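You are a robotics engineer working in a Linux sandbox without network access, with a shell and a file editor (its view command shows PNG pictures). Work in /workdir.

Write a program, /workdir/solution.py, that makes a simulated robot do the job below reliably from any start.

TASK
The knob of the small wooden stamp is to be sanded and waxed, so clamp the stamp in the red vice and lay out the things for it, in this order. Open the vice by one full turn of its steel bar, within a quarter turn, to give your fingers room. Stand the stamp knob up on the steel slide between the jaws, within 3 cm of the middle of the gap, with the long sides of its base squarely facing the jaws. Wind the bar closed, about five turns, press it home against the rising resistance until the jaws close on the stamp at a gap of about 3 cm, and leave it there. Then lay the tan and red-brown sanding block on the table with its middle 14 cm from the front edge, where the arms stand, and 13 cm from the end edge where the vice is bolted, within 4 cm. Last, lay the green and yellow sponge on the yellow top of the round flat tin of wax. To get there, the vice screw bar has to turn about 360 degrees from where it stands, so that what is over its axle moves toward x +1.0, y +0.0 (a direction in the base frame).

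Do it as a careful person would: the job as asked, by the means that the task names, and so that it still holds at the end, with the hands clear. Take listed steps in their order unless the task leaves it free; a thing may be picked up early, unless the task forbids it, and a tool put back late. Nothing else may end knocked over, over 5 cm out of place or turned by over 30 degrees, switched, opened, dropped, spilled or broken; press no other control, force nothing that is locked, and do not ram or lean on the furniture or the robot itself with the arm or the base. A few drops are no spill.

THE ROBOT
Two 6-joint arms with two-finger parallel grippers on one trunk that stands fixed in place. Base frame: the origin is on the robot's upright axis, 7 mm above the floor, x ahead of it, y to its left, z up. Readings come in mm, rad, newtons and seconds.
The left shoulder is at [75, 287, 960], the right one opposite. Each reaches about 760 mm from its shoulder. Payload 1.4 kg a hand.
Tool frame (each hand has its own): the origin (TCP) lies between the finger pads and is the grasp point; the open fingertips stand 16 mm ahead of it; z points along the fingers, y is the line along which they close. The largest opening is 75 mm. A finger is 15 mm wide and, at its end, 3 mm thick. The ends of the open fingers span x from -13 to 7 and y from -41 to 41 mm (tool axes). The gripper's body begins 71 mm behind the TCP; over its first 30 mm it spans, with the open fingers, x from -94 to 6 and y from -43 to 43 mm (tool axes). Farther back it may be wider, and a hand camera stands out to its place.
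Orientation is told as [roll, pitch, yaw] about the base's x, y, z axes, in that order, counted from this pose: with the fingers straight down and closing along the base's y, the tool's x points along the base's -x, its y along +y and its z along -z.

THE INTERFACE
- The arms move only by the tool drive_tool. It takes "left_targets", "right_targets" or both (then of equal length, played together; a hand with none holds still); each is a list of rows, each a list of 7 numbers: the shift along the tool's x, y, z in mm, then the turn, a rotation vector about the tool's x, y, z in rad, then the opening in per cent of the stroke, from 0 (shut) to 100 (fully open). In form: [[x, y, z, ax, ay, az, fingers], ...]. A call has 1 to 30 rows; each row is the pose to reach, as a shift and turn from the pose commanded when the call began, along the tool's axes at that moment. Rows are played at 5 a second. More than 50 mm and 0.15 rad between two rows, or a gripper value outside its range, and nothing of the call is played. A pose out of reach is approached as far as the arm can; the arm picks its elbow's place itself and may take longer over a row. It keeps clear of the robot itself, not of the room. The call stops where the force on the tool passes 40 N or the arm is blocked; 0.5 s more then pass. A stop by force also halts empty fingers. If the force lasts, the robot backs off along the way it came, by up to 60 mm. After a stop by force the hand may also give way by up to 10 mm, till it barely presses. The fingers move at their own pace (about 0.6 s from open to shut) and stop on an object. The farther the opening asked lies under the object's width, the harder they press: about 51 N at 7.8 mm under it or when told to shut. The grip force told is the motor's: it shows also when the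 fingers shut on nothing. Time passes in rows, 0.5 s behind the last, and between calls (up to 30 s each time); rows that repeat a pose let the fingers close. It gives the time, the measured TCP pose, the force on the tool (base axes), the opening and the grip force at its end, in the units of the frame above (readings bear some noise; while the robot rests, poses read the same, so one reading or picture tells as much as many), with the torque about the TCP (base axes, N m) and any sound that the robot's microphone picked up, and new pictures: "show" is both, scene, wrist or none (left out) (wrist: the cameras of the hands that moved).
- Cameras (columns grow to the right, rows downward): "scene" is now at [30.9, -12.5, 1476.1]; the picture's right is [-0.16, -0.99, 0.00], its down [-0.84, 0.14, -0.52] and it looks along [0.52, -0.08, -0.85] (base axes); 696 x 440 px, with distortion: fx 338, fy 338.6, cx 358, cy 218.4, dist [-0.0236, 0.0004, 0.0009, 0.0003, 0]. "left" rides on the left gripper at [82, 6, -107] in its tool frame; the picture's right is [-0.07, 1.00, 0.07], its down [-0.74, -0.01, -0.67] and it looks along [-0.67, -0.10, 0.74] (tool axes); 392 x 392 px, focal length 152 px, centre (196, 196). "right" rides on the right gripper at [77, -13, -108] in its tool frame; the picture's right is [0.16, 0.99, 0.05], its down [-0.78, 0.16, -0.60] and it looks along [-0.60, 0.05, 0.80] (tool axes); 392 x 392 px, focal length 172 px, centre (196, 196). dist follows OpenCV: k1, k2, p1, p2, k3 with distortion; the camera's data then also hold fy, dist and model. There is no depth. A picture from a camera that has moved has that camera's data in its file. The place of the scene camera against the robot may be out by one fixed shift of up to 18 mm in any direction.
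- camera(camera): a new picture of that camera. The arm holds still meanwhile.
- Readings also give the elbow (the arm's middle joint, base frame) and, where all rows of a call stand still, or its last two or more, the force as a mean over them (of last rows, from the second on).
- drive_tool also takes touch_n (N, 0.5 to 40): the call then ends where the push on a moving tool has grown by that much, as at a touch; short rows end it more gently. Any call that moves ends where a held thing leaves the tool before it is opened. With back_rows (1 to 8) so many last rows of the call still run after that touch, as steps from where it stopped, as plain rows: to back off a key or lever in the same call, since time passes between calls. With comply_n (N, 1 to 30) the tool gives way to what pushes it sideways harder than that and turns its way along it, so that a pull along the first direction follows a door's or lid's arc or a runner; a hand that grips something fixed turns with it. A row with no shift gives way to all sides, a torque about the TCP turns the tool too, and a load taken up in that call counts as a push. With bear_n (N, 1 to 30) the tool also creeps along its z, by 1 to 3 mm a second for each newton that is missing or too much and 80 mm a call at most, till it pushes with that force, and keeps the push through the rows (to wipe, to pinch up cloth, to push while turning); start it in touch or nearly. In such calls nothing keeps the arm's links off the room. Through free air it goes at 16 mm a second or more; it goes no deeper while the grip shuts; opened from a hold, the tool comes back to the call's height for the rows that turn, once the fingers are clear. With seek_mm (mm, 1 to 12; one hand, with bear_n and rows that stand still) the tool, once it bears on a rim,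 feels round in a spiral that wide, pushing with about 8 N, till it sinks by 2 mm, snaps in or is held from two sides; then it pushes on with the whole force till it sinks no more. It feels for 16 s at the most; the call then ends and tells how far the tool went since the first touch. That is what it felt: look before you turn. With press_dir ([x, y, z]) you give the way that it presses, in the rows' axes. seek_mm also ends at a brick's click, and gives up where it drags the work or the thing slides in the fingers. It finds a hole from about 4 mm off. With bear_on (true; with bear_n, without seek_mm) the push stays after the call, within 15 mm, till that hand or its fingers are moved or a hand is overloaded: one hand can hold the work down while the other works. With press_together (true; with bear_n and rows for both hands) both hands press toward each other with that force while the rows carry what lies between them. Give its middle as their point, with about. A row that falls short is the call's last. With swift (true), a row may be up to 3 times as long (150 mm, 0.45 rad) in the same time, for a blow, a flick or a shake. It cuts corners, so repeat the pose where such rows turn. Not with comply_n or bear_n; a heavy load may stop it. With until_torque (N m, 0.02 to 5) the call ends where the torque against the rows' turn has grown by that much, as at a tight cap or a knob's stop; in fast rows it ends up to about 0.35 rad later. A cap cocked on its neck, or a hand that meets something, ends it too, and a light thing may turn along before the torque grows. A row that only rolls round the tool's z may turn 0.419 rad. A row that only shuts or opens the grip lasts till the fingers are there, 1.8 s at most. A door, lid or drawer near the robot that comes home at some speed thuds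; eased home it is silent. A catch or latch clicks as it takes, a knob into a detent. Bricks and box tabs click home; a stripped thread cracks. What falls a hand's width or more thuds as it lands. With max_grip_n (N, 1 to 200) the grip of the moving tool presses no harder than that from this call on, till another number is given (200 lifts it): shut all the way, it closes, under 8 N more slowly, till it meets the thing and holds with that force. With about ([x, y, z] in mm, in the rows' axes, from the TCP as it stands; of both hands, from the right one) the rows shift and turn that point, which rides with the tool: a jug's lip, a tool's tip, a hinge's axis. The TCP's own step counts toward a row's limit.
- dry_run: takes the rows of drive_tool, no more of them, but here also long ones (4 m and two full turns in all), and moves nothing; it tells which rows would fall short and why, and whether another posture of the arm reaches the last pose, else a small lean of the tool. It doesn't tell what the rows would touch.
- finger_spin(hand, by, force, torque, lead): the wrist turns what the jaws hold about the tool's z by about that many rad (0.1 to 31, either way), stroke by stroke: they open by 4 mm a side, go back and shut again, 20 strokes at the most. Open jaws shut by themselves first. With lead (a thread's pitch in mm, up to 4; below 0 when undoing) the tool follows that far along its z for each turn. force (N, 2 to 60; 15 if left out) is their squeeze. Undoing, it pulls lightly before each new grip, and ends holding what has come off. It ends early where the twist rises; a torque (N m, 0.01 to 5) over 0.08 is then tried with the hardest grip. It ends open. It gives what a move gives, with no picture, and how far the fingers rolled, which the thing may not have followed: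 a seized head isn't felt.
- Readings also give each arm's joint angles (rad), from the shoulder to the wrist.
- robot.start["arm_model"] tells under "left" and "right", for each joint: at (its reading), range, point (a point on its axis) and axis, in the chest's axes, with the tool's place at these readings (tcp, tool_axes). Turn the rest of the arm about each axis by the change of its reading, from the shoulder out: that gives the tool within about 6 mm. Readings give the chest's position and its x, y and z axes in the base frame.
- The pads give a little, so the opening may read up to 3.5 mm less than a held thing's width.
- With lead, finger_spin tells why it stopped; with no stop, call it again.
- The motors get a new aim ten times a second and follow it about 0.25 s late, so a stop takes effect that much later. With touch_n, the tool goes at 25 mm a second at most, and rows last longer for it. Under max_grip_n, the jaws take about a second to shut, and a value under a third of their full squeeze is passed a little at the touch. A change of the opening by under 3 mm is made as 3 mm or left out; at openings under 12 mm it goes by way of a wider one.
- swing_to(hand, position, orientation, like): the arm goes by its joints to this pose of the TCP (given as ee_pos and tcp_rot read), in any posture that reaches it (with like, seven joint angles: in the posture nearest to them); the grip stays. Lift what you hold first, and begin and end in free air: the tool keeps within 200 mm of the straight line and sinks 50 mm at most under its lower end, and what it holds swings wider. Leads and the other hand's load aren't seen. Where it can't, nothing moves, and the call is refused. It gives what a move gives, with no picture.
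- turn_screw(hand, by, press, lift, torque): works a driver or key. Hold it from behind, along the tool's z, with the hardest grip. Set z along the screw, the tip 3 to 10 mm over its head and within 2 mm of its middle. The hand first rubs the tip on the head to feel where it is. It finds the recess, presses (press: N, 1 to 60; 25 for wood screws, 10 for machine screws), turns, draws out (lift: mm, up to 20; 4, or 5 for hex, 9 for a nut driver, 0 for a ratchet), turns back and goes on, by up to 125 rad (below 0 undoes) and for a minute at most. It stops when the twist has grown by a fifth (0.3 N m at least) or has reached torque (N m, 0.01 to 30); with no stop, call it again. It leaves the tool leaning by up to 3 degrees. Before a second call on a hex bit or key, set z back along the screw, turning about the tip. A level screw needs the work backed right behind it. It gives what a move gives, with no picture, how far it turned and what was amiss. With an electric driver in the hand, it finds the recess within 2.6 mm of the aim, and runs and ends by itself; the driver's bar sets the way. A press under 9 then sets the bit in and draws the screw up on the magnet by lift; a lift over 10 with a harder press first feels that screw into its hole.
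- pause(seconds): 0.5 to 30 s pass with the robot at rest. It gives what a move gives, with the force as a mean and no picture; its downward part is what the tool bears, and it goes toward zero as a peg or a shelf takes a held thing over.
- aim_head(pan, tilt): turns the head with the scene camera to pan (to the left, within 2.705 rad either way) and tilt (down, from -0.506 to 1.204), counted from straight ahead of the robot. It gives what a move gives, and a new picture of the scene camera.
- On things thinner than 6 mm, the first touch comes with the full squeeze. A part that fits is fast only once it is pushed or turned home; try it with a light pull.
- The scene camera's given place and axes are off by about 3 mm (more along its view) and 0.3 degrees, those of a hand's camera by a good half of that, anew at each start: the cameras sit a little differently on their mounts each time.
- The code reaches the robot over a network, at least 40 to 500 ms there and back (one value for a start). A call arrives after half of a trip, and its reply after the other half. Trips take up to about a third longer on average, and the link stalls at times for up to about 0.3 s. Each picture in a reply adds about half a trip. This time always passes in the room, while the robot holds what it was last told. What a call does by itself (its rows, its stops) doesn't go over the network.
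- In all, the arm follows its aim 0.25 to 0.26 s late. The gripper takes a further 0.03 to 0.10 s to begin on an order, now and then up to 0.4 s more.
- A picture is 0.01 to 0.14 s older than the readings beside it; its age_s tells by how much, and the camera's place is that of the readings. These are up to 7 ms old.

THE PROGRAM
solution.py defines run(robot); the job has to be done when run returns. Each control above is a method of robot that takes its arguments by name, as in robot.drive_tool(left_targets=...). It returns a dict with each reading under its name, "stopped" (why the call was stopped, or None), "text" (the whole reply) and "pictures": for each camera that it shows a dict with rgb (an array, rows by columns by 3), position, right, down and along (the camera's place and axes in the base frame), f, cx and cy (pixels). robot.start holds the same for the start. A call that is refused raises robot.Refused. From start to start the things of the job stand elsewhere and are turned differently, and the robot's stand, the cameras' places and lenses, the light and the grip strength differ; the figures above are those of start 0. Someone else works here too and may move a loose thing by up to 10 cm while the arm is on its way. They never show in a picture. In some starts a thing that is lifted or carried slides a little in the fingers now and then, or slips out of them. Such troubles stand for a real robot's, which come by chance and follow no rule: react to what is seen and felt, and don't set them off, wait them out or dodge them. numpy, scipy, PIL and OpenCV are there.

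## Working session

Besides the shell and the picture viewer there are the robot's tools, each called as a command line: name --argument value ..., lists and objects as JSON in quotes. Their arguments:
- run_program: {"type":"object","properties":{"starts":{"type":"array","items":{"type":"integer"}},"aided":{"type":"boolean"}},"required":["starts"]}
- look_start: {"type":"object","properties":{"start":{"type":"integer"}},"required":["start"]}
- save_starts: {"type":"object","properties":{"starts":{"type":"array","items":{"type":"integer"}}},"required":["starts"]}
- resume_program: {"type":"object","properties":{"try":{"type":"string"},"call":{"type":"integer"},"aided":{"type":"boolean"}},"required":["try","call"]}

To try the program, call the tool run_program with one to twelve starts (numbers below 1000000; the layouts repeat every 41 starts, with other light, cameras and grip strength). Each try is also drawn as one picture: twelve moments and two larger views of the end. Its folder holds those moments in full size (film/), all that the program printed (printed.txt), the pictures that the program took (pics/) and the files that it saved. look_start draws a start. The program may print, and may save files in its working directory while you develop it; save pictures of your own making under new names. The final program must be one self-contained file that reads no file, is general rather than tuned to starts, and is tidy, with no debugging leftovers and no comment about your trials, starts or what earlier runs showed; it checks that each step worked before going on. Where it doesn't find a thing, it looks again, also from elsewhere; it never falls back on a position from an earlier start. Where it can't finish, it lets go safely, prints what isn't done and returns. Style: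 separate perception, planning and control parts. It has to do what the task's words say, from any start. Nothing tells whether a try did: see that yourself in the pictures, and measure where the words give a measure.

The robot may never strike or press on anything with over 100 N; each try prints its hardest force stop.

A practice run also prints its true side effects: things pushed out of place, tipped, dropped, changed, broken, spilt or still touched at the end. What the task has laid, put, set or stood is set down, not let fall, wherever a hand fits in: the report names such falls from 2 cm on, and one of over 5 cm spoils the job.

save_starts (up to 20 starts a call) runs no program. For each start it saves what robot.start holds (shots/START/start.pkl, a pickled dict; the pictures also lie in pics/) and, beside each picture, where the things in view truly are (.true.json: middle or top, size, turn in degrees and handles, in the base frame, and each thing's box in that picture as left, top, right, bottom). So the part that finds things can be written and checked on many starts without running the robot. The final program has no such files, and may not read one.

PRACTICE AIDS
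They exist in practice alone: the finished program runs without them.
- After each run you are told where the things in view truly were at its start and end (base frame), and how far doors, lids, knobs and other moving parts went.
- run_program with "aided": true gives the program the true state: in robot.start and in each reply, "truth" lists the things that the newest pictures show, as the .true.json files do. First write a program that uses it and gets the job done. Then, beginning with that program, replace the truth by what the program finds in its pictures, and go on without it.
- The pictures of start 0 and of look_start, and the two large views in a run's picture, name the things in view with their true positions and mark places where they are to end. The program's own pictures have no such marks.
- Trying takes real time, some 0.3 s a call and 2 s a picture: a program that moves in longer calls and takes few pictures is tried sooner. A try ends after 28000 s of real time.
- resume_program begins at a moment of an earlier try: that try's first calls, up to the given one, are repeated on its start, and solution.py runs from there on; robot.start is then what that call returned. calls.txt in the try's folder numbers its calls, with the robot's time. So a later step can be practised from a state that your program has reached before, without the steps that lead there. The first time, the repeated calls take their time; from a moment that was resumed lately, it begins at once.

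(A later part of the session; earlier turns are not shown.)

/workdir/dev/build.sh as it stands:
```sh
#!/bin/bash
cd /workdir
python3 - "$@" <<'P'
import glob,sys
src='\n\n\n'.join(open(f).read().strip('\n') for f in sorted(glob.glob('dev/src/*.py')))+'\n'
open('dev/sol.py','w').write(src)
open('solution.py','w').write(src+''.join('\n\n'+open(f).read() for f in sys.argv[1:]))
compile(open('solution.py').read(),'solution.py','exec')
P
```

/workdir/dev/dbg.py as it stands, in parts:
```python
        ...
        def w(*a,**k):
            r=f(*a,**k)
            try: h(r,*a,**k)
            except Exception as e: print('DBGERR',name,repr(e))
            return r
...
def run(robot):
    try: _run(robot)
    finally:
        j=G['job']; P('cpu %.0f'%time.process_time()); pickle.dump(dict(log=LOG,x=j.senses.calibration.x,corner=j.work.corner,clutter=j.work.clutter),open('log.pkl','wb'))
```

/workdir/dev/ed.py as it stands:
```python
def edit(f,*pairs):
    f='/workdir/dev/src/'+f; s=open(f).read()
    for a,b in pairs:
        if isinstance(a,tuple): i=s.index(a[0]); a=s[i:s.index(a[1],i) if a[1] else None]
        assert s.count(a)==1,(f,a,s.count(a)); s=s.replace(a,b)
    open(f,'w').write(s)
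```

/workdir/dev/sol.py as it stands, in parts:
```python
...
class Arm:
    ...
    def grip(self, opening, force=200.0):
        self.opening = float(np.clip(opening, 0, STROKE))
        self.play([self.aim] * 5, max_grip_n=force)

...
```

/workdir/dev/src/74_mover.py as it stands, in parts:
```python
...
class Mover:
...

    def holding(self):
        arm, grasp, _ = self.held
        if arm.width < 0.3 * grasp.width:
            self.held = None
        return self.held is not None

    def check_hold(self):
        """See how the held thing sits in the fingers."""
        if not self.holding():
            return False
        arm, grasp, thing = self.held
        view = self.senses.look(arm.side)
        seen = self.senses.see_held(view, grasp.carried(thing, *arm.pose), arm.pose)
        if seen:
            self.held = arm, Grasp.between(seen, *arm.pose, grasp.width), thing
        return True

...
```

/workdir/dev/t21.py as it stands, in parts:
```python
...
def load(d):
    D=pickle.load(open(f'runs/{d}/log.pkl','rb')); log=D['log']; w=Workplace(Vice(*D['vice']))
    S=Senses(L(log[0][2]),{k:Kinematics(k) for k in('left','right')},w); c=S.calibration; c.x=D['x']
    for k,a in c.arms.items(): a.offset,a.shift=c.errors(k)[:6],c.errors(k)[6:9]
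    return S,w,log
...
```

```bash
cd /workdir && cat dev/src/70_arm.py dev/src/54_grasps.py dev/e9.py
```

```text
# ======================================================================================
# Control: one arm
# ======================================================================================

class Link:
    """The robot, and the newest of all that it has replied."""

    def __init__(self, robot):
        self.robot, self.reply = robot, robot.start

    def call(self, control, **arguments):
        self.reply = {**self.reply, **getattr(self.robot, control)(**arguments)}
        return self.reply


class Arm:
    """Drives a soft arm: keeps track of what it was told, and corrects by what it reads."""

    STIFFNESS = np.array([80, 80, 80, 10, 10, 10]) * 1e3    # N mm / rad
    SHOULDER_LAG = 0.014        # how far friction holds the shoulder behind its aim

    def __init__(self, link, side):
        self.link, self.side = link, side
        self.model, self.motors = Kinematics(side), Kinematics(side)
        self.opening = STROKE
        self.aim = self.q

    @property
    def q(self):
        return self.model.angles(self.link.reply)

    @property
    def pose(self):
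        return self.model.pose(self.q)

    @property
    def width(self):
        return self.link.reply[self.side + "_gripper_width"]

    def resync(self, q):
        """Command a near posture outright, as rows count from a command that can't be read."""
        p, R = self.motors.pose(q)
        turn = Rotation.from_matrix(R @ FINGERS_DOWN).as_euler("xyz")
        self.aim = q
        with suppress(self.link.robot.Refused):
            self.link.call("swing_to", hand=self.side, position=p.tolist(),
                           orientation=turn.tolist(),
                           like=list(self.link.reply[self.side + "_joint angles"]))

    def play(self, postures, step=35.0, **options):
        """Pass through postures, `step` mm a row. False if the robot stopped short."""
        path, last = [], self.aim
        for q in postures:
            q = np.clip(q, self.model.LOW + 0.01, self.model.HIGH - 0.01)
            fine = [self.motors.pose(x) for x in np.linspace(last, q, 6)]
            rows = 5 * max(max(norm(b[0] - a[0]) / step, norm(rotvec(a[1].T @ b[1])) / 0.125)
                           for a, b in zip(fine, fine[1:]))
            path += list(np.linspace(last, q, int(rows) + 2)[1:])
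            last = q
        while path:
            (p0, R0), leg, path = self.motors.pose(self.aim), path[:30], path[30:]
            rows = [np.r_[(p - p0) @ R0, rotvec(R0.T @ R), 100 * self.opening / STROKE].tolist()
                    for p, R in map(self.motors.pose, leg)]
            reply = self.link.call("drive_tool", **{self.side + "_targets": rows}, **options)
            short = re.search(r"as far as the arm can: rows? (\d+)", reply["text"])
            if reply["stopped"] or short:
                self.resync(self.q if reply["stopped"] else [self.aim, *leg][int(short[1]) - 1])
                return False
            self.aim = leg[-1]
        return True

    def grip(self, opening, force=200.0):
        self.opening = float(np.clip(opening, 0, STROKE))
        self.play([self.aim] * 5, max_grip_n=force)

    def travel(self, goal, space, balls=None, step=35.0):
        balls = hand_balls(self.opening) if balls is None else balls
        return self.play(plan_route(self.model, self.aim, goal, space, balls), step)

    def nudge(self, goal, step=12.0):
        """Aim past a near posture by as much as the arm will trail its aim."""
        lead = np.clip(self.aim - self.q, -0.04, 0.04)
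        if abs(goal[1] - self.q[1]) > 0.003:
            sense = np.sign(goal[1] - self.q[1])
            lead[1] = sense * max(sense * lead[1], self.SHOULDER_LAG)
        return self.play([goal + lead], step)

    def trim(self, goal):
        """Take out a small error of the tool's pose, sparing the shoulder, which sticks."""
        p1, R1 = self.model.pose(goal)

        def error(q):
            p, R = self.model.pose(q)
            return np.r_[p - p1, 60 * rotvec(R @ R1.T)]

        J = np.array([(error(self.q + d) - error(self.q)) * 1e4 for d in np.eye(6) * 1e-4])
        damping = np.diag([20, 600, 80, 20, 20, 10]) ** 2
        self.play([self.aim - np.linalg.solve(J @ J.T + damping, J @ error(self.q))], step=12)

    def settle(self, goal, tolerance=2.0, tries=3):
        """Come to a near posture by short steps. Returns how far the tool is left from it."""
        def miss(q):
            return norm(self.pose[0] - self.model.pose(q)[0])

        if miss(goal) > 4 or np.abs(goal - self.q)[3:].max() > 0.04:
            for q in np.linspace(self.q, goal, int(miss(goal) / 20) + 2)[1:]:
                self.nudge(q)
        for _ in range(tries):
            if not tolerance < miss(goal) < 15:
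                break
            self.trim(goal)
        return miss(goal)

    def give(self, q):
        """How far each joint yields to a newton at the fingertips, along each axis."""
        def tip(x):
            p, R = self.model.pose(x)
            return p + R @ FINGERTIP

        levers = np.array([(tip(q + d) - tip(q)) * 1e4 for d in np.eye(6) * 1e-4])
        return levers / self.STIFFNESS[:, None]

    def push(self):
        """The force of the fingertips, reckoned from how far the arm trails its aim."""
        return np.linalg.lstsq(self.give(self.q), self.aim - self.q, rcond=None)[0]

    def bear(self, postures, force):
        """Pass through postures in which the fingertips touch, pushing with a force."""
        return self.play([q + self.give(q) @ force for q in postures], step=10)
# ======================================================================================
# Planning: grasping, moving and dragging things
# ======================================================================================

@dataclass
class Grasp:
    """A tool pose in a thing's own frame."""

    p: np.ndarray
    R: np.ndarray
    width: float = 0.0
    cost: float = 0.0

    @classmethod
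    def between(cls, thing, p, R, width=0.0, cost=0.0):
        return cls((p - thing.p) @ thing.R, thing.R.T @ R, width, cost)

    def tool(self, thing):
        return thing.p + thing.R @ self.p, thing.R @ self.R

    def carried(self, thing, p, R):
        """The thing, where it is when the tool has this pose."""
        axes = R @ self.R.T
        return replace(thing, p=p - axes @ self.p, R=axes)

    def balls(self, thing):
        """Cover the hand with the thing in it."""
        held = self.carried(thing, np.zeros(3), np.eye(3))
        corners = np.vstack([part[::1 + len(part) // 16] for part in held.parts()])
        return np.vstack([hand_balls(self.width), np.c_[corners, np.ones(len(corners))]])


def knob_grasps(stamp):
    """Pinches across the stamp's knob, with the fingers side by side at one height."""
    knob = stamp.world(Stamp.KNOB)
    upright = stamp.tilt < 45 * DEG
    headings = np.arange(0, 360, 6) * DEG if upright else heading_of(stamp.R[:, 2]) + np.r_[0, math.pi]
    leans = (0, 15, 30, 42, 52, 60, 66, 72) if upright else range(-60, 61, 10)
    for heading, lean in itertools.product(headings, np.array(leans) * DEG):
        R = tool_axes(heading, lean)
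        if R[:, 2] @ stamp.R[:, 2] < 0.2:
            p = knob - R @ [-2, 0, 3 if upright else 8]
            yield Grasp.between(stamp, p, R, stamp.size[1], (abs(lean) / (60 * DEG)) ** 3)


def side_grasps(thing):
    """Pinches across the width of a box-like thing, reaching well down its sides."""
    *middle, half_length, half_width, half_height, yaw = thing.bounds()
    depth = min(2 * half_height - 6, 26)
    for heading, lean, nearer in itertools.product(
            (yaw, yaw + math.pi), np.arange(-20, 51, 10) * DEG, (0, 0.25, 0.5)):
        R = tool_axes(heading, lean)
        p = middle - level(heading) * nearer * half_length - R @ [-3, 0, 6]
        p[2] = middle[2] + half_height - depth - (box((-13, 7), (0,), (16,)) @ R[2]).min()
        cost = ((lean - 10 * DEG) / (40 * DEG)) ** 2 + 4 * nearer ** 2
        yield Grasp.between(thing, p, R, 2 * half_width, cost)


def approach_opening(grasp):
    return min(STROKE, grasp.width + 30)


def release_opening(grasp):
    return min(STROKE, grasp.width + 10)


def effort(arm, p, R, space, balls):
    """How awkward a tool pose is, for reach and for room; infinite if it won't do."""
    q, spare = arm.solve(p, R)
    margin = min((q - arm.LOW).min(), (arm.HIGH - q).min())
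    if spare < 7 or margin < 0.06:
        return math.inf
    room = space.hand_room(p, R, balls)
    if room < 2:
        return math.inf
    return (12 / spare) ** 2 + (0.12 / margin) ** 2 + 4 / room + 0.2 * q[4] ** 2 + 0.1 * q[5] ** 2


@dataclass
class Transfer:
    """A way to take a thing to a goal."""

    arm: Kinematics
    grasp: Grasp
    goal: Thing
    cost: float


def plan_release(arm, grasp, goals, space, limit=math.inf):
    """The best of some (cost, goal) for a thing held by this grasp; None if none will do."""
    best, balls = None, hand_balls(release_opening(grasp))
    for cost, goal in goals:
        if cost < limit:
            cost += effort(arm, *grasp.tool(goal), space, balls)
            if cost < limit:
                best, limit = Transfer(arm, grasp, goal, cost), cost
    return best


def plan_picks(arms, thing, space):
    """All ways to take hold of a thing, as (cost, arm, grasp), the best first."""
    grasps = list(knob_grasps(thing) if isinstance(thing, Stamp) else side_grasps(thing))
    balls = hand_balls(approach_opening(grasps[0]))
    picks = [(grasp.cost + effort(arm, *grasp.tool(thing), space, balls), arm, grasp)
             for arm in arms for grasp in grasps]
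    return sorted((pick for pick in picks if pick[0] < math.inf), key=lambda pick: pick[0])


def plan_transfer(arms, thing, goals, space):
    """The best way to take a thing to one of the goals; None if there is none."""
    best, limit = None, math.inf
    for cost, arm, grasp in plan_picks(arms, thing, space):
        found = plan_release(arm, grasp, goals, space, limit - cost)
        if found:
            limit = cost + found.cost
            best = replace(found, cost=limit)
    return best


def room_for(thing, space):
    """The clearance round a thing, at half its height."""
    *middle, half_length, half_width, _, yaw = thing.bounds()
    grid = box(np.linspace(-1, 1, 7) * half_length, np.linspace(-1, 1, 5) * half_width, (0,))
    return space.distances(middle + grid @ rot(UP * yaw).T).min()


def stamp_goals(stamp, work):
    """Poses in which to let the stamp go on the slide, with their costs.

    The slide travels with the moving jaw, so only a stamp that stands next to this jaw
    is still upright when both meet it. Its knob is held a little off the jaw, to leave
    room for a finger, and toward the arm if reach demands it; let go, it rights itself.
    """
    vice, goals = work.vice, []
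    for turn, off_jaw, (lean, nearer) in itertools.product(
            (0, math.pi), (0, 4), ((0, 0), (0, 5), (4, 5), (8, 5))):
        R = vice.axes @ rot([-8 * DEG, -lean * DEG, 0]) @ rot(UP * turn)
        foot = vice.world([-nearer, 16 + off_jaw - vice.gap, vice.SLIDE_TOP + 2 + 0.37 * lean])
        goals.append((0.1 * nearer + 0.3 * lean + off_jaw, replace(stamp, p=foot, R=R)))
    return sorted(goals, key=lambda goal: goal[0])


def goals_around(thing, spot, misses, space):
    """Poses, turned any way, in which a thing rests on a spot or misses it by little."""
    spots = [spot] + [spot + [x, y, 0] for miss in misses for x, y in ring(miss, 6)]
    goals = []
    for place, turn in itertools.product(spots, np.arange(-180, 180, 15) * DEG):
        goal = thing.resting(place, rot(UP * turn) @ thing.R)
        room = room_for(goal, space)
        if room > 5:
            goals.append((norm(place - spot) / 6 + 0.2 * abs(turn) + 10 / room, goal))
    return sorted(goals, key=lambda goal: goal[0])


def plan_staging(arms, thing, goals, work, space):
    """A transfer to a free place on the table from which a goal is easier to get to."""
    def grid(R):
        spots = [work.spot(u, v) for u in range(80, 330, 40) for v in range(70, 320, 40)]
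        poses = [thing.resting(spot, R) for spot in spots]
        poses.sort(key=lambda pose: norm(pose.p - work.spot(140, 130)))
        return [pose for pose in poses if room_for(pose, space) > 0.45 * min(thing.size[1:])]

    for yaw in np.arange(0, 180, 30) * DEG:
        for pose in grid(work.vice.axes @ rot(UP * yaw))[:3]:
            both_ways = [(0, pose), (0, replace(pose, R=rot(UP * math.pi) @ pose.R))]
            transfer = plan_transfer(arms, thing, both_ways, space)
            if transfer and plan_transfer(arms, pose, goals, space):
                return transfer
    top_in_front = rot(UP * (work.vice.yaw + math.pi - heading_of(thing.R[:, 2]))) @ thing.R
    return plan_transfer(arms, thing, list(enumerate(grid(top_in_front))), space)


def pressing_posture(arm, tip, space):
    """The steepest posture in which the shut fingers' tips rest on a point, with its lean."""
    for spare, lean in itertools.product((14, 4), np.arange(35, 71, 2.5) * DEG):
        R = tool_axes(heading_of(tip - arm.mount), lean, math.pi / 2)
        q = arm.reach(tip - R @ FINGERTIP, R, spare, 0.15)
        if q is not None and space.arm_room(arm, q, hand_balls(0)) > 5:
            return q, lean
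    return None, math.inf


def dragged(thing, tip, shift):
    """The thing, after a fingertip on its top has drawn it along by a short shift."""
    lever = (tip - thing.middle) * [1, 1, 0]
    turn = rot(np.cross(lever, shift) / (lever @ lever + norm(thing.bounds()[3:5]) ** 2))
    return replace(thing, p=tip + shift + turn @ (thing.p - tip), R=turn @ thing.R)


def plan_drag(arms, thing, work, space):
    """A way to slide a flat thing, under the fingertips, to where it can be grasped.

    Returns the arm, its postures along the way and the thing at the end, or None.
    """
    middle, half, (yaw,) = np.split(thing.bounds(), (3, 6))
    axes, options = rot(UP * yaw), []
    for arm, spot in itertools.product(arms, box((-0.55, 0, 0.55), np.arange(-2, 3) / 4, (1,))):
        tip = middle + axes @ (spot * half)
        lean = pressing_posture(arm, tip, space)[1]
        for bearing in np.arange(-75, 76, 15) * DEG if lean < math.inf else ():
            way = -level(heading_of(tip - arm.mount) + bearing)
            tipping = np.abs(spot + 0.8 * half[2] * (way @ axes) / half)[:2].max()
            if tipping < 1.1:
                cost = (lean / (60 * DEG)) ** 6 + abs(bearing) + tipping ** 6
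                options.append((cost, arm, tip, way))
    best, limit, room = None, math.inf, min(10, room_for(thing, space) - 2)
    for cost, arm, tip, way in sorted(options, key=lambda option: option[0]):
        pose, postures, least_room = thing, [], room
        for distance in range(0, 300, 20):
            postures.append(pressing_posture(arm, tip + distance * way, space)[0])
            least_room = min(least_room, room_for(pose, space))
            so_far = cost + distance / 200 + (room - least_room) / 3
            if (so_far + 1 > limit or postures[-1] is None or least_room < -20
                    or work.edge_distance(pose.middle) < 70):
                break
            picks = plan_picks(arms, pose, space) if distance >= 40 else []
            if picks and so_far + picks[0][0] < limit:
                best, limit = (arm, list(postures), pose), so_far + picks[0][0]
            pose = dragged(pose, tip + distance * way, 20 * way)
    return best
@after(Arm,'play')
def _(r,s,*a,**k):
    j=G['job']
    if G.get('watch') and sys._getframe(2).f_code.co_name=='push_round' and G['watch'][0]<j.work.vice.gap<G['watch'][1]:
        f=sys._getframe(2).f_locals; sense=f['sense']; c=j.winder.crank; v=j.work.vice; sp=c.pushed_to(s.q,sense)
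        F=np.array([v.spoke(sp+sense*math.pi/2),v.spoke(sp),v.axes[:,1]]); W=F@j.link.reply['right_wrist_force']; F=F@s.push()
        T={x['name']:x for x in j.link.robot.camera(camera='scene')['truth']}; b=T.get('vice screw bar',{}).get('now'); st=T.get('grade stamp',{})
        print('W',b,'sp %.0f'%(sp/DEG),F,W,st.get('yaw'),st.get('tilt'),file=TR,flush=True)
def run(robot):
    j=Job(robot); j.get_ready(); j.open_vice(); G['watch']=(22,33)
    j.winder.PRESS=12
    j.winder.wind(-1,2*math.pi*(j.work.vice.gap-22)/6); j.park()
    pickle.dump(dict(log=LOG,x=j.senses.calibration.x,corner=j.work.corner,clutter=j.work.clutter),open('log.pkl','wb'))
```

```bash
cd /workdir && cat dev/src/50_space.py dev/src/52_crank.py; dev/build.sh dev/dbg.py
```

```text
# ======================================================================================
# Planning: free space and ways through it
# ======================================================================================

def hand_balls(opening):
    """Balls (x, y, z, radius) that cover the hand and its camera, in the tool frame."""
    half = opening / 2
    finger = np.array([(x, half + y, z, r) for x, y, z, r in [
        (5, 1.5, 14, 2), (-9, 1.5, 14, 2), (3, 4, 0, 4), (-21, 3, 0, 3),
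        (0, 7, -20, 7), (-18, 7, -20, 7), (-38, 4, -20, 5), (-3, 10, -35, 10),
        (-6, 14, -55, 14), (-38, 14, -55, 14), (-70, 14, -58, 14)]])
    body = [(x, y, -80, 13) for x in (-6, -44, -82) for y in (-38, 0, 38)]
    body += [(-44, 0, -115, 32), (-44, 0, -165, 40), (-95, 0, -165, 35), (25, 0, -112, 7),
             (50, 0, -112, 7), (*HAND_CAMERA, 22)]
    return np.vstack([finger, finger * [1, -1, 1, 1], body])


class Space:
    """The obstacles, as upright boxes."""

    def __init__(self, boxes=()):
        self.boxes = np.reshape(boxes, (-1, 7))     # middle, half sizes, yaw

    def __add__(self, other):
        return Space(np.vstack([self.boxes, other.boxes]))

    @staticmethod
    def at_vice(vice, spans):
        """Boxes given by their spans along the vice's own axes."""
        return Space([[*vice.world(np.mean(s, 1)), *(np.ptp(s, 1) / 2 * vice.scale), vice.yaw]
                      for s in spans])

    def distances(self, points):
        d = points[:, None] - self.boxes[:, :3]
        c, s = np.cos(self.boxes[:, 6]), np.sin(self.boxes[:, 6])
        d = np.stack([c * d[..., 0] + s * d[..., 1], c * d[..., 1] - s * d[..., 0], d[..., 2]], -1)
        d = np.abs(d) - self.boxes[:, 3:6]
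        return (norm(np.maximum(d, 0), axis=2) + np.minimum(d.max(2), 0)).min(1, initial=1e3)

    def hand_room(self, p, R, balls):
        return (self.distances(p + balls[:, :3] @ R.T) - balls[:, 3]).min()

    def arm_room(self, arm, q, balls):
        joints, R = arm.links(q)
        links = np.array([(joints[1] + joints[2]) / 2, joints[2]])
        return min(self.hand_room(joints[-1], R, balls), self.distances(links).min() - 42)


ROBOT_DECK = Space([*DECK.mean(0), *np.ptp(DECK, axis=0) / 2, 0])


def vice_space(vice):
    """The vice, with all that its bar can sweep."""
    g = -vice.gap
    return Space.at_vice(vice, [
        [(-85, 85), (-7, 122), (0, 18)], [(-38, 38), (11, 117), (0, 76)],
        [(-38, 38), (11, 48), (0, 124)], [(-71, 71), (0, 26), (98, 124)],
        [(-71, 71), (g - 26, g), (98, 124)], [(-36, 36), (g - 56, g - 8), (29, 124)],
        [(-22, 22), (g - 8, 11), (27, 60)], [(-85, 85), (g - 86, g - 66), (-39, 131)]])


def obstacles(work, without=None):
    """All that the hands have to keep off, but for one kind of thing."""
    if work.corner is None:
        return ROBOT_DECK
    table = [(work.corner[0], 1000), (work.corner[1], 2000), (-60, 0)]
    things = [thing for kind, thing in work.things.items() if kind is not without]
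    return (ROBOT_DECK + vice_space(work.vice) + Space.at_vice(work.vice, [table, *work.clutter])
            + Space([thing.bounds(part) for thing in things for part in thing.parts()]))


def shifted(arm, q, shift):
    """A posture with the tool shifted, and drawn in or leaned as far as reach demands."""
    p, R = arm.pose(q)
    out = level(q[0])
    for back, lean in sorted(itertools.product((0, 8, 20, 50, 90, -40), (0, 0.15, 0.3, 0.6)),
                             key=lambda c: abs(c[0]) + 200 * c[1]):
        found = arm.reach(p + shift - back * out, rot(np.cross(out, UP) * lean) @ R, 4, 0.03)
        if found is not None:
            return found
    return q


def plan_route(arm, start, goal, space, balls):
    """Postures to pass through, joint-wise straight, to get to a goal without touching."""
    def room(a, b):
        n = int(np.abs(b - a).max() / 0.04) + 2
        return min(space.arm_room(arm, q, balls) for q in np.linspace(a, b, n))

    ends = min(space.arm_room(arm, q, balls) for q in (start, goal))
    wanted = min(25.0, ends - 3.0)
    heights = sorted(itertools.product((0, 50, 110, 190), repeat=2), key=sum)
    best, best_room = None, -np.inf
    for tucked, (first, last) in itertools.product((False, True), heights):
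        route = [shifted(arm, start, first * UP)] if first else []
        if tucked:
            route += [np.array([q[0], 0.0, 1.4, 1.1, 0.0, 0.0]) for q in (start, goal)]
        route += [shifted(arm, goal, last * UP), goal] if last else [goal]
        least = min(room(a, b) for a, b in zip([start] + route, route))
        if least >= wanted:
            return route
        if least > best_room:
            best, best_room = route, least
    if best_room < min(5.0, ends - 8.0):
        raise Failure(f"the {arm.side} arm has no clear way")
    return best


def rest_posture(arm, work_heading):
    """Out of the head camera's view of the work, and clear of the other arm."""
    away = 1.2 + max(0.0, arm.sign * work_heading)
    return np.array([arm.sign * min(away, 2.3), 0.15, 1.3, 1.3, 0.0, 0.0])


def viewing_posture(arm, target, bearing, dip, distance, turn, roll):
    """The posture in which the hand's camera sees a point from one side, or None."""
    R = tool_axes(bearing + turn, math.pi / 2 - dip - 8 * DEG, roll)
    sight = level(bearing) * math.cos(dip) - UP * math.sin(dip)
    q = arm.reach(target - distance * sight - R @ HAND_CAMERA, R, 20, 0.25)
    return q if q is not None and q[2] < 2.5 and -0.35 < sight @ R[:, 0] < 0.05 else None


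def plan_vice_views(arm, vice, space, count):
    """Postures, as unlike as can be, from which the hand's camera sees the whole vice."""
    target, balls = vice.world([0, 0, 60]), hand_balls(0)
    found = [viewing_posture(arm, target, *way) for way in itertools.product(
        vice.yaw + np.arange(-70, 71, 20) * DEG, (25 * DEG, 42 * DEG, 60 * DEG), (210, 270, 340),
        (-20 * DEG, 0, 20 * DEG), (-0.7, 0, 0.7))]
    found = [q for q in found if q is not None and space.arm_room(arm, q, balls) > 55]
    if not found:
        raise Failure(f"the {arm.side} hand can't get a view of the vice")
    spots = np.array(found) * [3, 2, 2, 1, 1.5, 0.7]
    chosen = [np.argmin(norm(spots - spots.mean(0), axis=1))]
    while len(chosen) < min(count, len(found)):
        chosen.append(np.argmax(norm(spots[:, None] - spots[chosen], axis=2).min(1)))
    return [found[i] for i in chosen]


def plan_gap_views(arms, vice, space):
    """Up to three (arm, posture) for looking in between the jaws, the flattest view first."""
    target, balls = vice.world([0, -vice.gap / 2, 95]), hand_balls(0)
    ways = itertools.product(np.array([4, -6, 12]) * DEG, (180, 220, 280), (0, -0.35, 0.35), arms)
    ways = sorted(ways, key=lambda w: 4 * abs(w[0] - 4 * DEG) + w[1] / 100 + abs(w[2]))
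    views = []
    for dip in np.array([16, 28, 40, 55]) * DEG:
        for bearing, distance, turn, arm in ways:
            q = viewing_posture(arm, target, vice.yaw + bearing, dip, distance, turn, 0)
            if q is not None and space.arm_room(arm, q, balls) > 28:
                views.append((arm, q))
                break
    return views[:3]


def plan_table_views(arm, work, space):
    """Postures from which the hand's camera looks over parts of the table."""
    found = []
    for target in (work.spot(300, 330), work.spot(150, 130)):
        heading = heading_of(target - arm.mount)
        R = tool_axes(heading, 15 * DEG)
        for back in (120, 200, 280, 40):
            q = arm.reach(target + 290 * UP - back * level(heading) - R @ HAND_CAMERA, R)
            if q is not None and space.arm_room(arm, q, hand_balls(STROKE)) > 40:
                found.append(q)
                break
    return found
# ======================================================================================
# Planning: pushing the bar round with the shut fingers
# ======================================================================================

class Crank:
    """Fingertip poses about the vice's screw, told by angle, radius and depth.

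    The depth is how far the fingertips reach past the middle of the bar. The hand
    lies on its side, so that the fingers' steep backs do the pushing. It works in
    strokes of under half a turn, on the half of the circle that faces the robot.
    """

    TIP = np.array([-3.0, 0.0, 16.0])
    FLANKS = np.array([(x, side * y, 16 - back) for back in range(70) for side in (-1, 1)
                       for x, y in ((7, 3 + back / 3), (-13, 3 + back / 3), (-13 - back, 3))])
    DEPTH, CLEAR = 16.0, -34.0
    STANCE = np.array([58, 84]) * DEG       # the fingers' slant to the bar's plane, and their lean
    RANGE = np.array([[12, 45], [80, 95]]) * DEG
    RUN_UP = 16 * DEG
    LONGEST = 140 * DEG     # after half a turn, the bar would look as if it hadn't moved

    def __init__(self, arm, vice):
        self.arm, self.vice = arm, vice
        spare = min(arm.solve(*arm.pose(self.posture(end, self.DEPTH)))[1]
                    for end in (-106 * DEG, 106 * DEG))
        self.farthest = np.interp(spare, (20, 40), (106, 118)) * DEG    # from the front

    def posture(self, angle, depth, near_radius=None):
        """The posture that comes as near to the best stance as the arm's range allows."""
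        vice, arm, balls = self.vice, self.arm, hand_balls(0)
        radius = (54 + 6 * math.sin(angle) ** 2) * vice.scale
        if near_radius is not None:
            radius = np.clip(np.clip(radius, near_radius - 5, near_radius + 5), 42, 66)
        crossing = vice.hub + vice.spoke(angle) * radius

        def solve(stance, deep):
            R = tool_axes(vice.yaw + stance[0], stance[1], math.pi / 2)
            return arm.solve(crossing + vice.axes[:, 1] * deep - R @ self.TIP, R)

        def strain(stance):
            off = [(stance - self.STANCE) / (12 * DEG)]
            for deep in (self.DEPTH, self.CLEAR):
                q, spare = solve(stance, deep)
                excess = np.r_[(14 - spare) / 2, (abs(q[4]) - 60 * DEG) / (10 * DEG),
                               (arm.LOW + 0.25 - q) / 0.05, (q - arm.HIGH + 0.25) / 0.05,
                               (q[2] - 2.55) / 0.15, (40 - ROBOT_DECK.arm_room(arm, q, balls)) / 4]
                off.append(np.maximum(excess, 0))
            return np.concatenate(off)

        starts = np.array(list(itertools.product(range(14, 58, 6), (70, 82)))) * DEG
        start = min(starts, key=lambda stance: norm(strain(stance)))
        q, spare = solve(least_squares(strain, start, bounds=self.RANGE, xtol=1e-4).x, depth)
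        if spare < 3:
            raise Failure("the bar is out of the arm's reach")
        return q

    def polar(self, q, points):
        """Angles, radii and depths of points of the tool, in a posture."""
        p, R = self.arm.pose(q)
        u, depth, w = ((p + points @ R.T - self.vice.hub) @ self.vice.axes).T
        return np.arctan2(w, -u), np.hypot(u, w), depth

    def place(self, q):
        return self.polar(q, self.TIP)

    def pushed_to(self, q, sense):
        """The angle of the bar's end that lies against the fingers in a posture."""
        angles, radii, depths = self.polar(q, self.FLANKS)
        beside = np.abs(depths) < np.abs(depths).min() + 2
        return sense * (sense * angles + 4 / radii)[beside].max()

    def touching(self, spoke, sense):
        """The fingertips' angle when they lie against the bar's end, as far as they can go."""
        angle = np.clip(spoke, -self.farthest, self.farthest)
        for _ in range(3):
            angle += spoke - self.pushed_to(self.posture(angle, self.DEPTH), sense)
            angle = np.clip(angle, -self.farthest, self.farthest)
        return angle

    def stroke(self, sense, turn):
        """For the next stroke: the angle of the end to push, and the fingers' first and last."""
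        ahead = sense * (120 * DEG - self.farthest)
        spoke = wrap(self.vice.bar - ahead, math.pi) + ahead
        first = self.touching(spoke, sense) - sense * self.RUN_UP
        last = self.touching(spoke + sense * min(turn, self.LONGEST), sense)
        return spoke, np.clip(first, -self.farthest, self.farthest), last
```

```bash
cd /workdir && python3 -c "
import json
d=json.load(open('shots/0/pics/000_scene.true.json'))
print(json.dumps(d)[:2500])
" 2>&1 | head -30; grep -h "STOP" runs/016*/printed.txt | cut -c1-200 | head; cat dev/src/34_find.py
```

```text
{"time_s": 0.0, "things": [{"name": "vice screw bar", "centre": [629.0, -172.0, 773.0], "handles": [[629.0, -173.0, 773.0]], "moves": "turns", "axis": [-0.03, 1.0, 0.0], "pivot": [629.0, -156.0, 773.0], "now": 3400.0, "shut_open": [0.0, 200.0], "box": [373, 128, 387, 182]}, {"name": "grade stamp", "centre": [474.0, 54.0, 765.0], "size": [49.0, 28.0, 72.0], "yaw": -44.0, "tilt": 0, "foot_top_z": [729.0, 801.0], "box": [297, 205, 312, 231]}, {"name": "vice jaw", "centre": [627.0, -101.0, 795.0], "moves": "slides", "axis": [0.03, -1.0, 0.0], "now": 53.5, "shut_open": [0.0, 76.0], "box": [332, 119, 376, 171]}, {"name": "sanding block", "centre": [598.0, 148.0, 743.0], "size": [100.0, 58.0, 27.0], "yaw": 102.0, "tilt": 0, "foot_top_z": [729.0, 757.0]}, {"name": "right front corner of the table", "top": [397.0, 154.0, 729.0], "size": [425.0, 236.0], "yaw": -88.0}, {"name": "scouring sponge", "centre": [482.0, 204.0, 745.0], "corners": [[529.0, 185.0, 745.0], [517.0, 240.0, 732.0], [434.0, 223.0, 732.0], [446.0, 168.0, 732.0]], "top_z": 759.0, "box": [241, 236, 256, 245]}, {"name": "tin of table wax", "centre": [319.0, 289.0, 739.0], "size": [91.0, 91.0, 20.0], "yaw": -86.0, "tilt": 0, "foot_top_z": [729.0, 749.0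], "box": [176, 274, 221, 318]}]}
#500 STOP stopped in row 6 (left hand): the held thing left the tool; the commanded pose is now the measured one []
#50 STOP stopped in row 2 (right hand): the arm was blocked (hand on something outside); the commanded pose is now the measured one []
[142-7 c1.0 F3 3528+14]#60 STOP None ["right hand out of reach, approached as far as the arm can: row 2 (row 2: the arm would meet the robot's body; short by 10.0 mm and 0.035 rad)"]
#86 STOP None ['right hand out of reach, approached as far as the arm can: row 7 (row 7: joint 4 at its end (1 is at the shoulder); short by 11.0 mm and 0.035 rad)']
# ======================================================================================
# Perception: the table and the loose things on it
# ======================================================================================

def tinted(view, low, high, chroma=0.36):
    """Pixels that stand out from the table's colour, with a hue in this range."""
    return (ramp(view.chroma, chroma / 2, chroma) * ramp(view.hue, low - 10, low)
            * ramp(-view.hue, -high - 10, -high))


def wood(view):
    return tinted(view, 38, 66)


def sandpaper(view):
    return tinted(view, 5, 30) * ramp(-view.chroma, -1.05, -0.8)


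def cork_or_paper(view):
    return np.minimum(wood(view) + sandpaper(view), 1)


def green(view):
    return tinted(view, 112, 148)


def green_or_foam(view):
    return tinted(view, 66, 148)


def wax_lid(view):
    return tinted(view, 54, 104, 0.24) * ramp(view.light, -0.7, -0.3)


def bare_table(view):
    return ramp(-view.chroma, -0.36, -0.24) * ramp(view.light, -0.9, -0.5)


COLOURS = {Stamp: wood, Block: cork_or_paper, Sponge: green_or_foam, Scourer: green, Tin: wax_lid}
COLOURED_PARTS = {Stamp: 3, Block: 1, Sponge: 1, Scourer: 1, Tin: 1}


def table_grid(vice, us, vs):
    return vice.world(np.stack(np.broadcast_arrays(us[:, None], vs, 0), -1))


def table_colour(view, vice, solids):
    """The table's colour in a view, and at how many places it was seen."""
    points = table_grid(vice, np.arange(-330, 100, 12), np.arange(10, 450, 12))
    seen = view.sees(points, solids)
    colours = sample(view.smooth, view.project(points))[seen]
    return (np.median(colours, 0) + 1 if seen.any() else np.ones(3)), seen.sum()


def find_table_corner(view, vice):
    """Where the table's front edge (u) and end edge (v) lie in the vice's frame."""
    def edge(points, places):
        seen = view.sees(points, vice.parts())
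        px = view.project(points)
        top = sample(view.score(bare_table), px) * np.exp(sample(np.float32(view.light), px))
        both = seen[4:] & seen[:-4]
        rise = ((top[4:] - top[:-4]) * both).sum(1) / (both.sum(1) + 4)
        return places[2 + np.argmax(rise)] if rise.max() > 0.25 else None

    us, vs = np.arange(-520, -200, 2.0), np.arange(-60, 40, 2.0)
    front = edge(table_grid(vice, us, np.arange(15, 450, 8)), us)
    if front is None:
        return None
    end = edge(table_grid(vice, np.arange(front + 15, -100, 6), vs).swapaxes(0, 1), vs)
    return None if end is None else np.array([front, end])


class Matcher:
    """Tells how well a thing's silhouette is filled with its colour, and not ringed by it."""

    RING = 3

    def __init__(self, view, colour, unknown):
        self.view, self.known = view, (1 - unknown).astype(np.float32)
        self.colour = view.score(colour) * self.known

    def match(self, thing, reach=0):
        """The best worth, from 0 to 1, within `reach` pixels, and the shift that gives it."""
        mask = silhouette(self.view, thing.parts()[:COLOURED_PARTS[type(thing)]])
        x, y, w, h = cv2.boundingRect(mask)
        if w == 0:
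            return 0.0, np.zeros(2)
        inside = np.pad(mask[y:y + h, x:x + w], self.RING)
        pad = self.RING + reach
        crop = np.float32([[1, 0, pad - x], [0, 1, pad - y]])
        colour, known = [cv2.warpAffine(image, crop, (w + 2 * pad, h + 2 * pad))
                         for image in (self.colour, self.known)]

        def share(area):
            hit, seen = [cv2.matchTemplate(image, np.float32(area), cv2.TM_CCORR)
                         for image in (colour, known)]
            return hit / (0.85 * seen + 0.15 * area.sum())

        worth = share(inside) - share(grown(inside, self.RING) - inside)
        _, best, _, place = cv2.minMaxLoc(worth)
        return best, np.array(place, float) - reach

    def slide(self, thing, reach):
        """The thing, slid at its height to where it matches best, and the worth there."""
        worth, shift = self.match(thing, reach)
        middle = self.view.at_height(self.view.project(thing.middle) + shift, thing.middle[2])
        return worth, replace(thing, p=thing.p + middle - thing.middle)


def fit_thing(view, thing, blockers, shift, turn, size=0.0, frame=None, reaches=(5, 3, 2, 2)):
    """Refine a thing's pose and size, each as far as its spread allows.

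    Shift and turn are told in `frame`, a point and axes, or else at the thing's middle.
    """
    pivot, axes = frame or (thing.middle, np.eye(3))

    def changed(x):
        R = rot(axes @ x[3:6])
        return replace(thing, p=pivot + R @ (thing.p - pivot) + axes @ x[:3], R=R @ thing.R,
                       size=thing.size * (1 + x[6:]))

    kind = type(thing)
    fit = fit_shape(view, lambda x: changed(x).parts(), COLOURED_PARTS[kind], COLOURS[kind],
                    np.zeros(9), np.r_[shift, turn, size, size, size] + 1e-4, reaches, blockers,
                    bleed=0.4)
    return changed(fit.x), fit


def search(view, thing, floor, zone, blockers, unknown):
    """Search a zone of a picture for a thing that rests at some height, on any of its faces.

    Returns it as found, or None.
    """
    kind = type(thing)
    matcher = Matcher(view, COLOURS[kind], unknown)
    mark = view.score({Block: sandpaper}.get(kind, COLOURS[kind])) * matcher.known * zone
    blobs = cv2.GaussianBlur(mark, (0, 0), 5) - 0.8 * cv2.GaussianBlur(mark, (0, 0), 25)
    peaks = np.argwhere((blobs == cv2.dilate(blobs, np.ones((21, 21)))) & (blobs > 0.12))
    guesses = []
    for row, column in sorted(peaks, key=lambda peak: -blobs[tuple(peak)])[:10]:
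        spot = np.r_[view.at_height([column, row], floor + thing.size[2] / 2)[:2], floor]
        for doubt, posture in [(0, np.eye(3))] + [(0.08, turn) for turn in kind.TOPPLED]:
            yaws = np.arange(0, 360 if doubt else 180, 15) * DEG
            tried = [matcher.slide(thing.resting(spot, rot(UP * a) @ posture), 16) for a in yaws]
            worth, guess = max(tried, key=lambda t: t[0])
            guesses.append((worth - doubt, doubt, guess))
    best, best_worth = None, 0.55
    for _, doubt, guess in sorted(guesses, key=lambda g: -g[0])[:4]:
        found, fit = fit_thing(view, guess, blockers, (10, 10, 0), (0, 0, 0.3), kind.SIZE_SPREAD)
        worth = (matcher.match(found)[0] + fit.quality) / 2 - doubt
        if worth > best_worth and fit.matched > 15:
            best, best_worth = found, worth
    return best


def find_clutter(view, work, known):
    """Boxes over all else that lies near the work: low over small things, high over large."""
    cell = 12.0
    us = np.arange(work.corner[0] + 2 * cell, 330, cell)
    vs = np.arange(work.corner[1] + 2 * cell, 720, cell)
    points = table_grid(work.vice, us, vs)
    rest, dark = 1 - grown(silhouette(view, known), 5), view.light < -0.7
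    strange = cv2.morphologyEx(rest * (view.chroma > np.where(dark, 0.18, 0.3)), cv2.MORPH_OPEN,
                               np.ones((4, 4), np.uint8))
    strange |= grown(strange, 9) * dark * rest
    taken = view.sees(points) & (sample(strange, view.project(points)) > 0)
    _, labels, stats, _ = cv2.connectedComponentsWithStats(np.uint8(taken))
    boxes = []
    for u, row in zip(us, labels):
        for first, last in np.flatnonzero(np.diff(np.r_[0, row > 0, 0])).reshape(-1, 2):
            large = stats[row[first], cv2.CC_STAT_AREA] * cell ** 2 > 25000
            boxes.append([(u - cell / 2, u + cell / 2),
                          (vs[first] - cell / 2, vs[last - 1] + cell / 2),
                          (0, 150 if large else 40)])
    return boxes
```

```bash
cd /workdir && python3 - <<'E'
import sys; sys.path.insert(0,'dev')
from ed import edit
edit('74_mover.py',(('    def holding(self):','    def check_hold'),'''    def holding(self):
        """Is the thing still in the hand? Fingers that are closing may come to rest first."""
        arm, grasp, thing = self.held
        before = 0.78 * grasp.width
        while arm.width < before:
            before = arm.width - 1
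            arm.grip(0, self.SQUEEZE[type(thing)])
        if arm.width < 8:
            self.held = None
        return self.held is not None

'''))
E
python3 - <<'E'
s=open('/workdir/dev/e9.py').read()
s=s[:s.index('def run(robot)')]+"G['watch']=(22,30.5)\n"
open('/workdir/dev/w.py','w').write(s)
E
dev/build.sh dev/dbg.py dev/w.py
```

```text
(no output)
```

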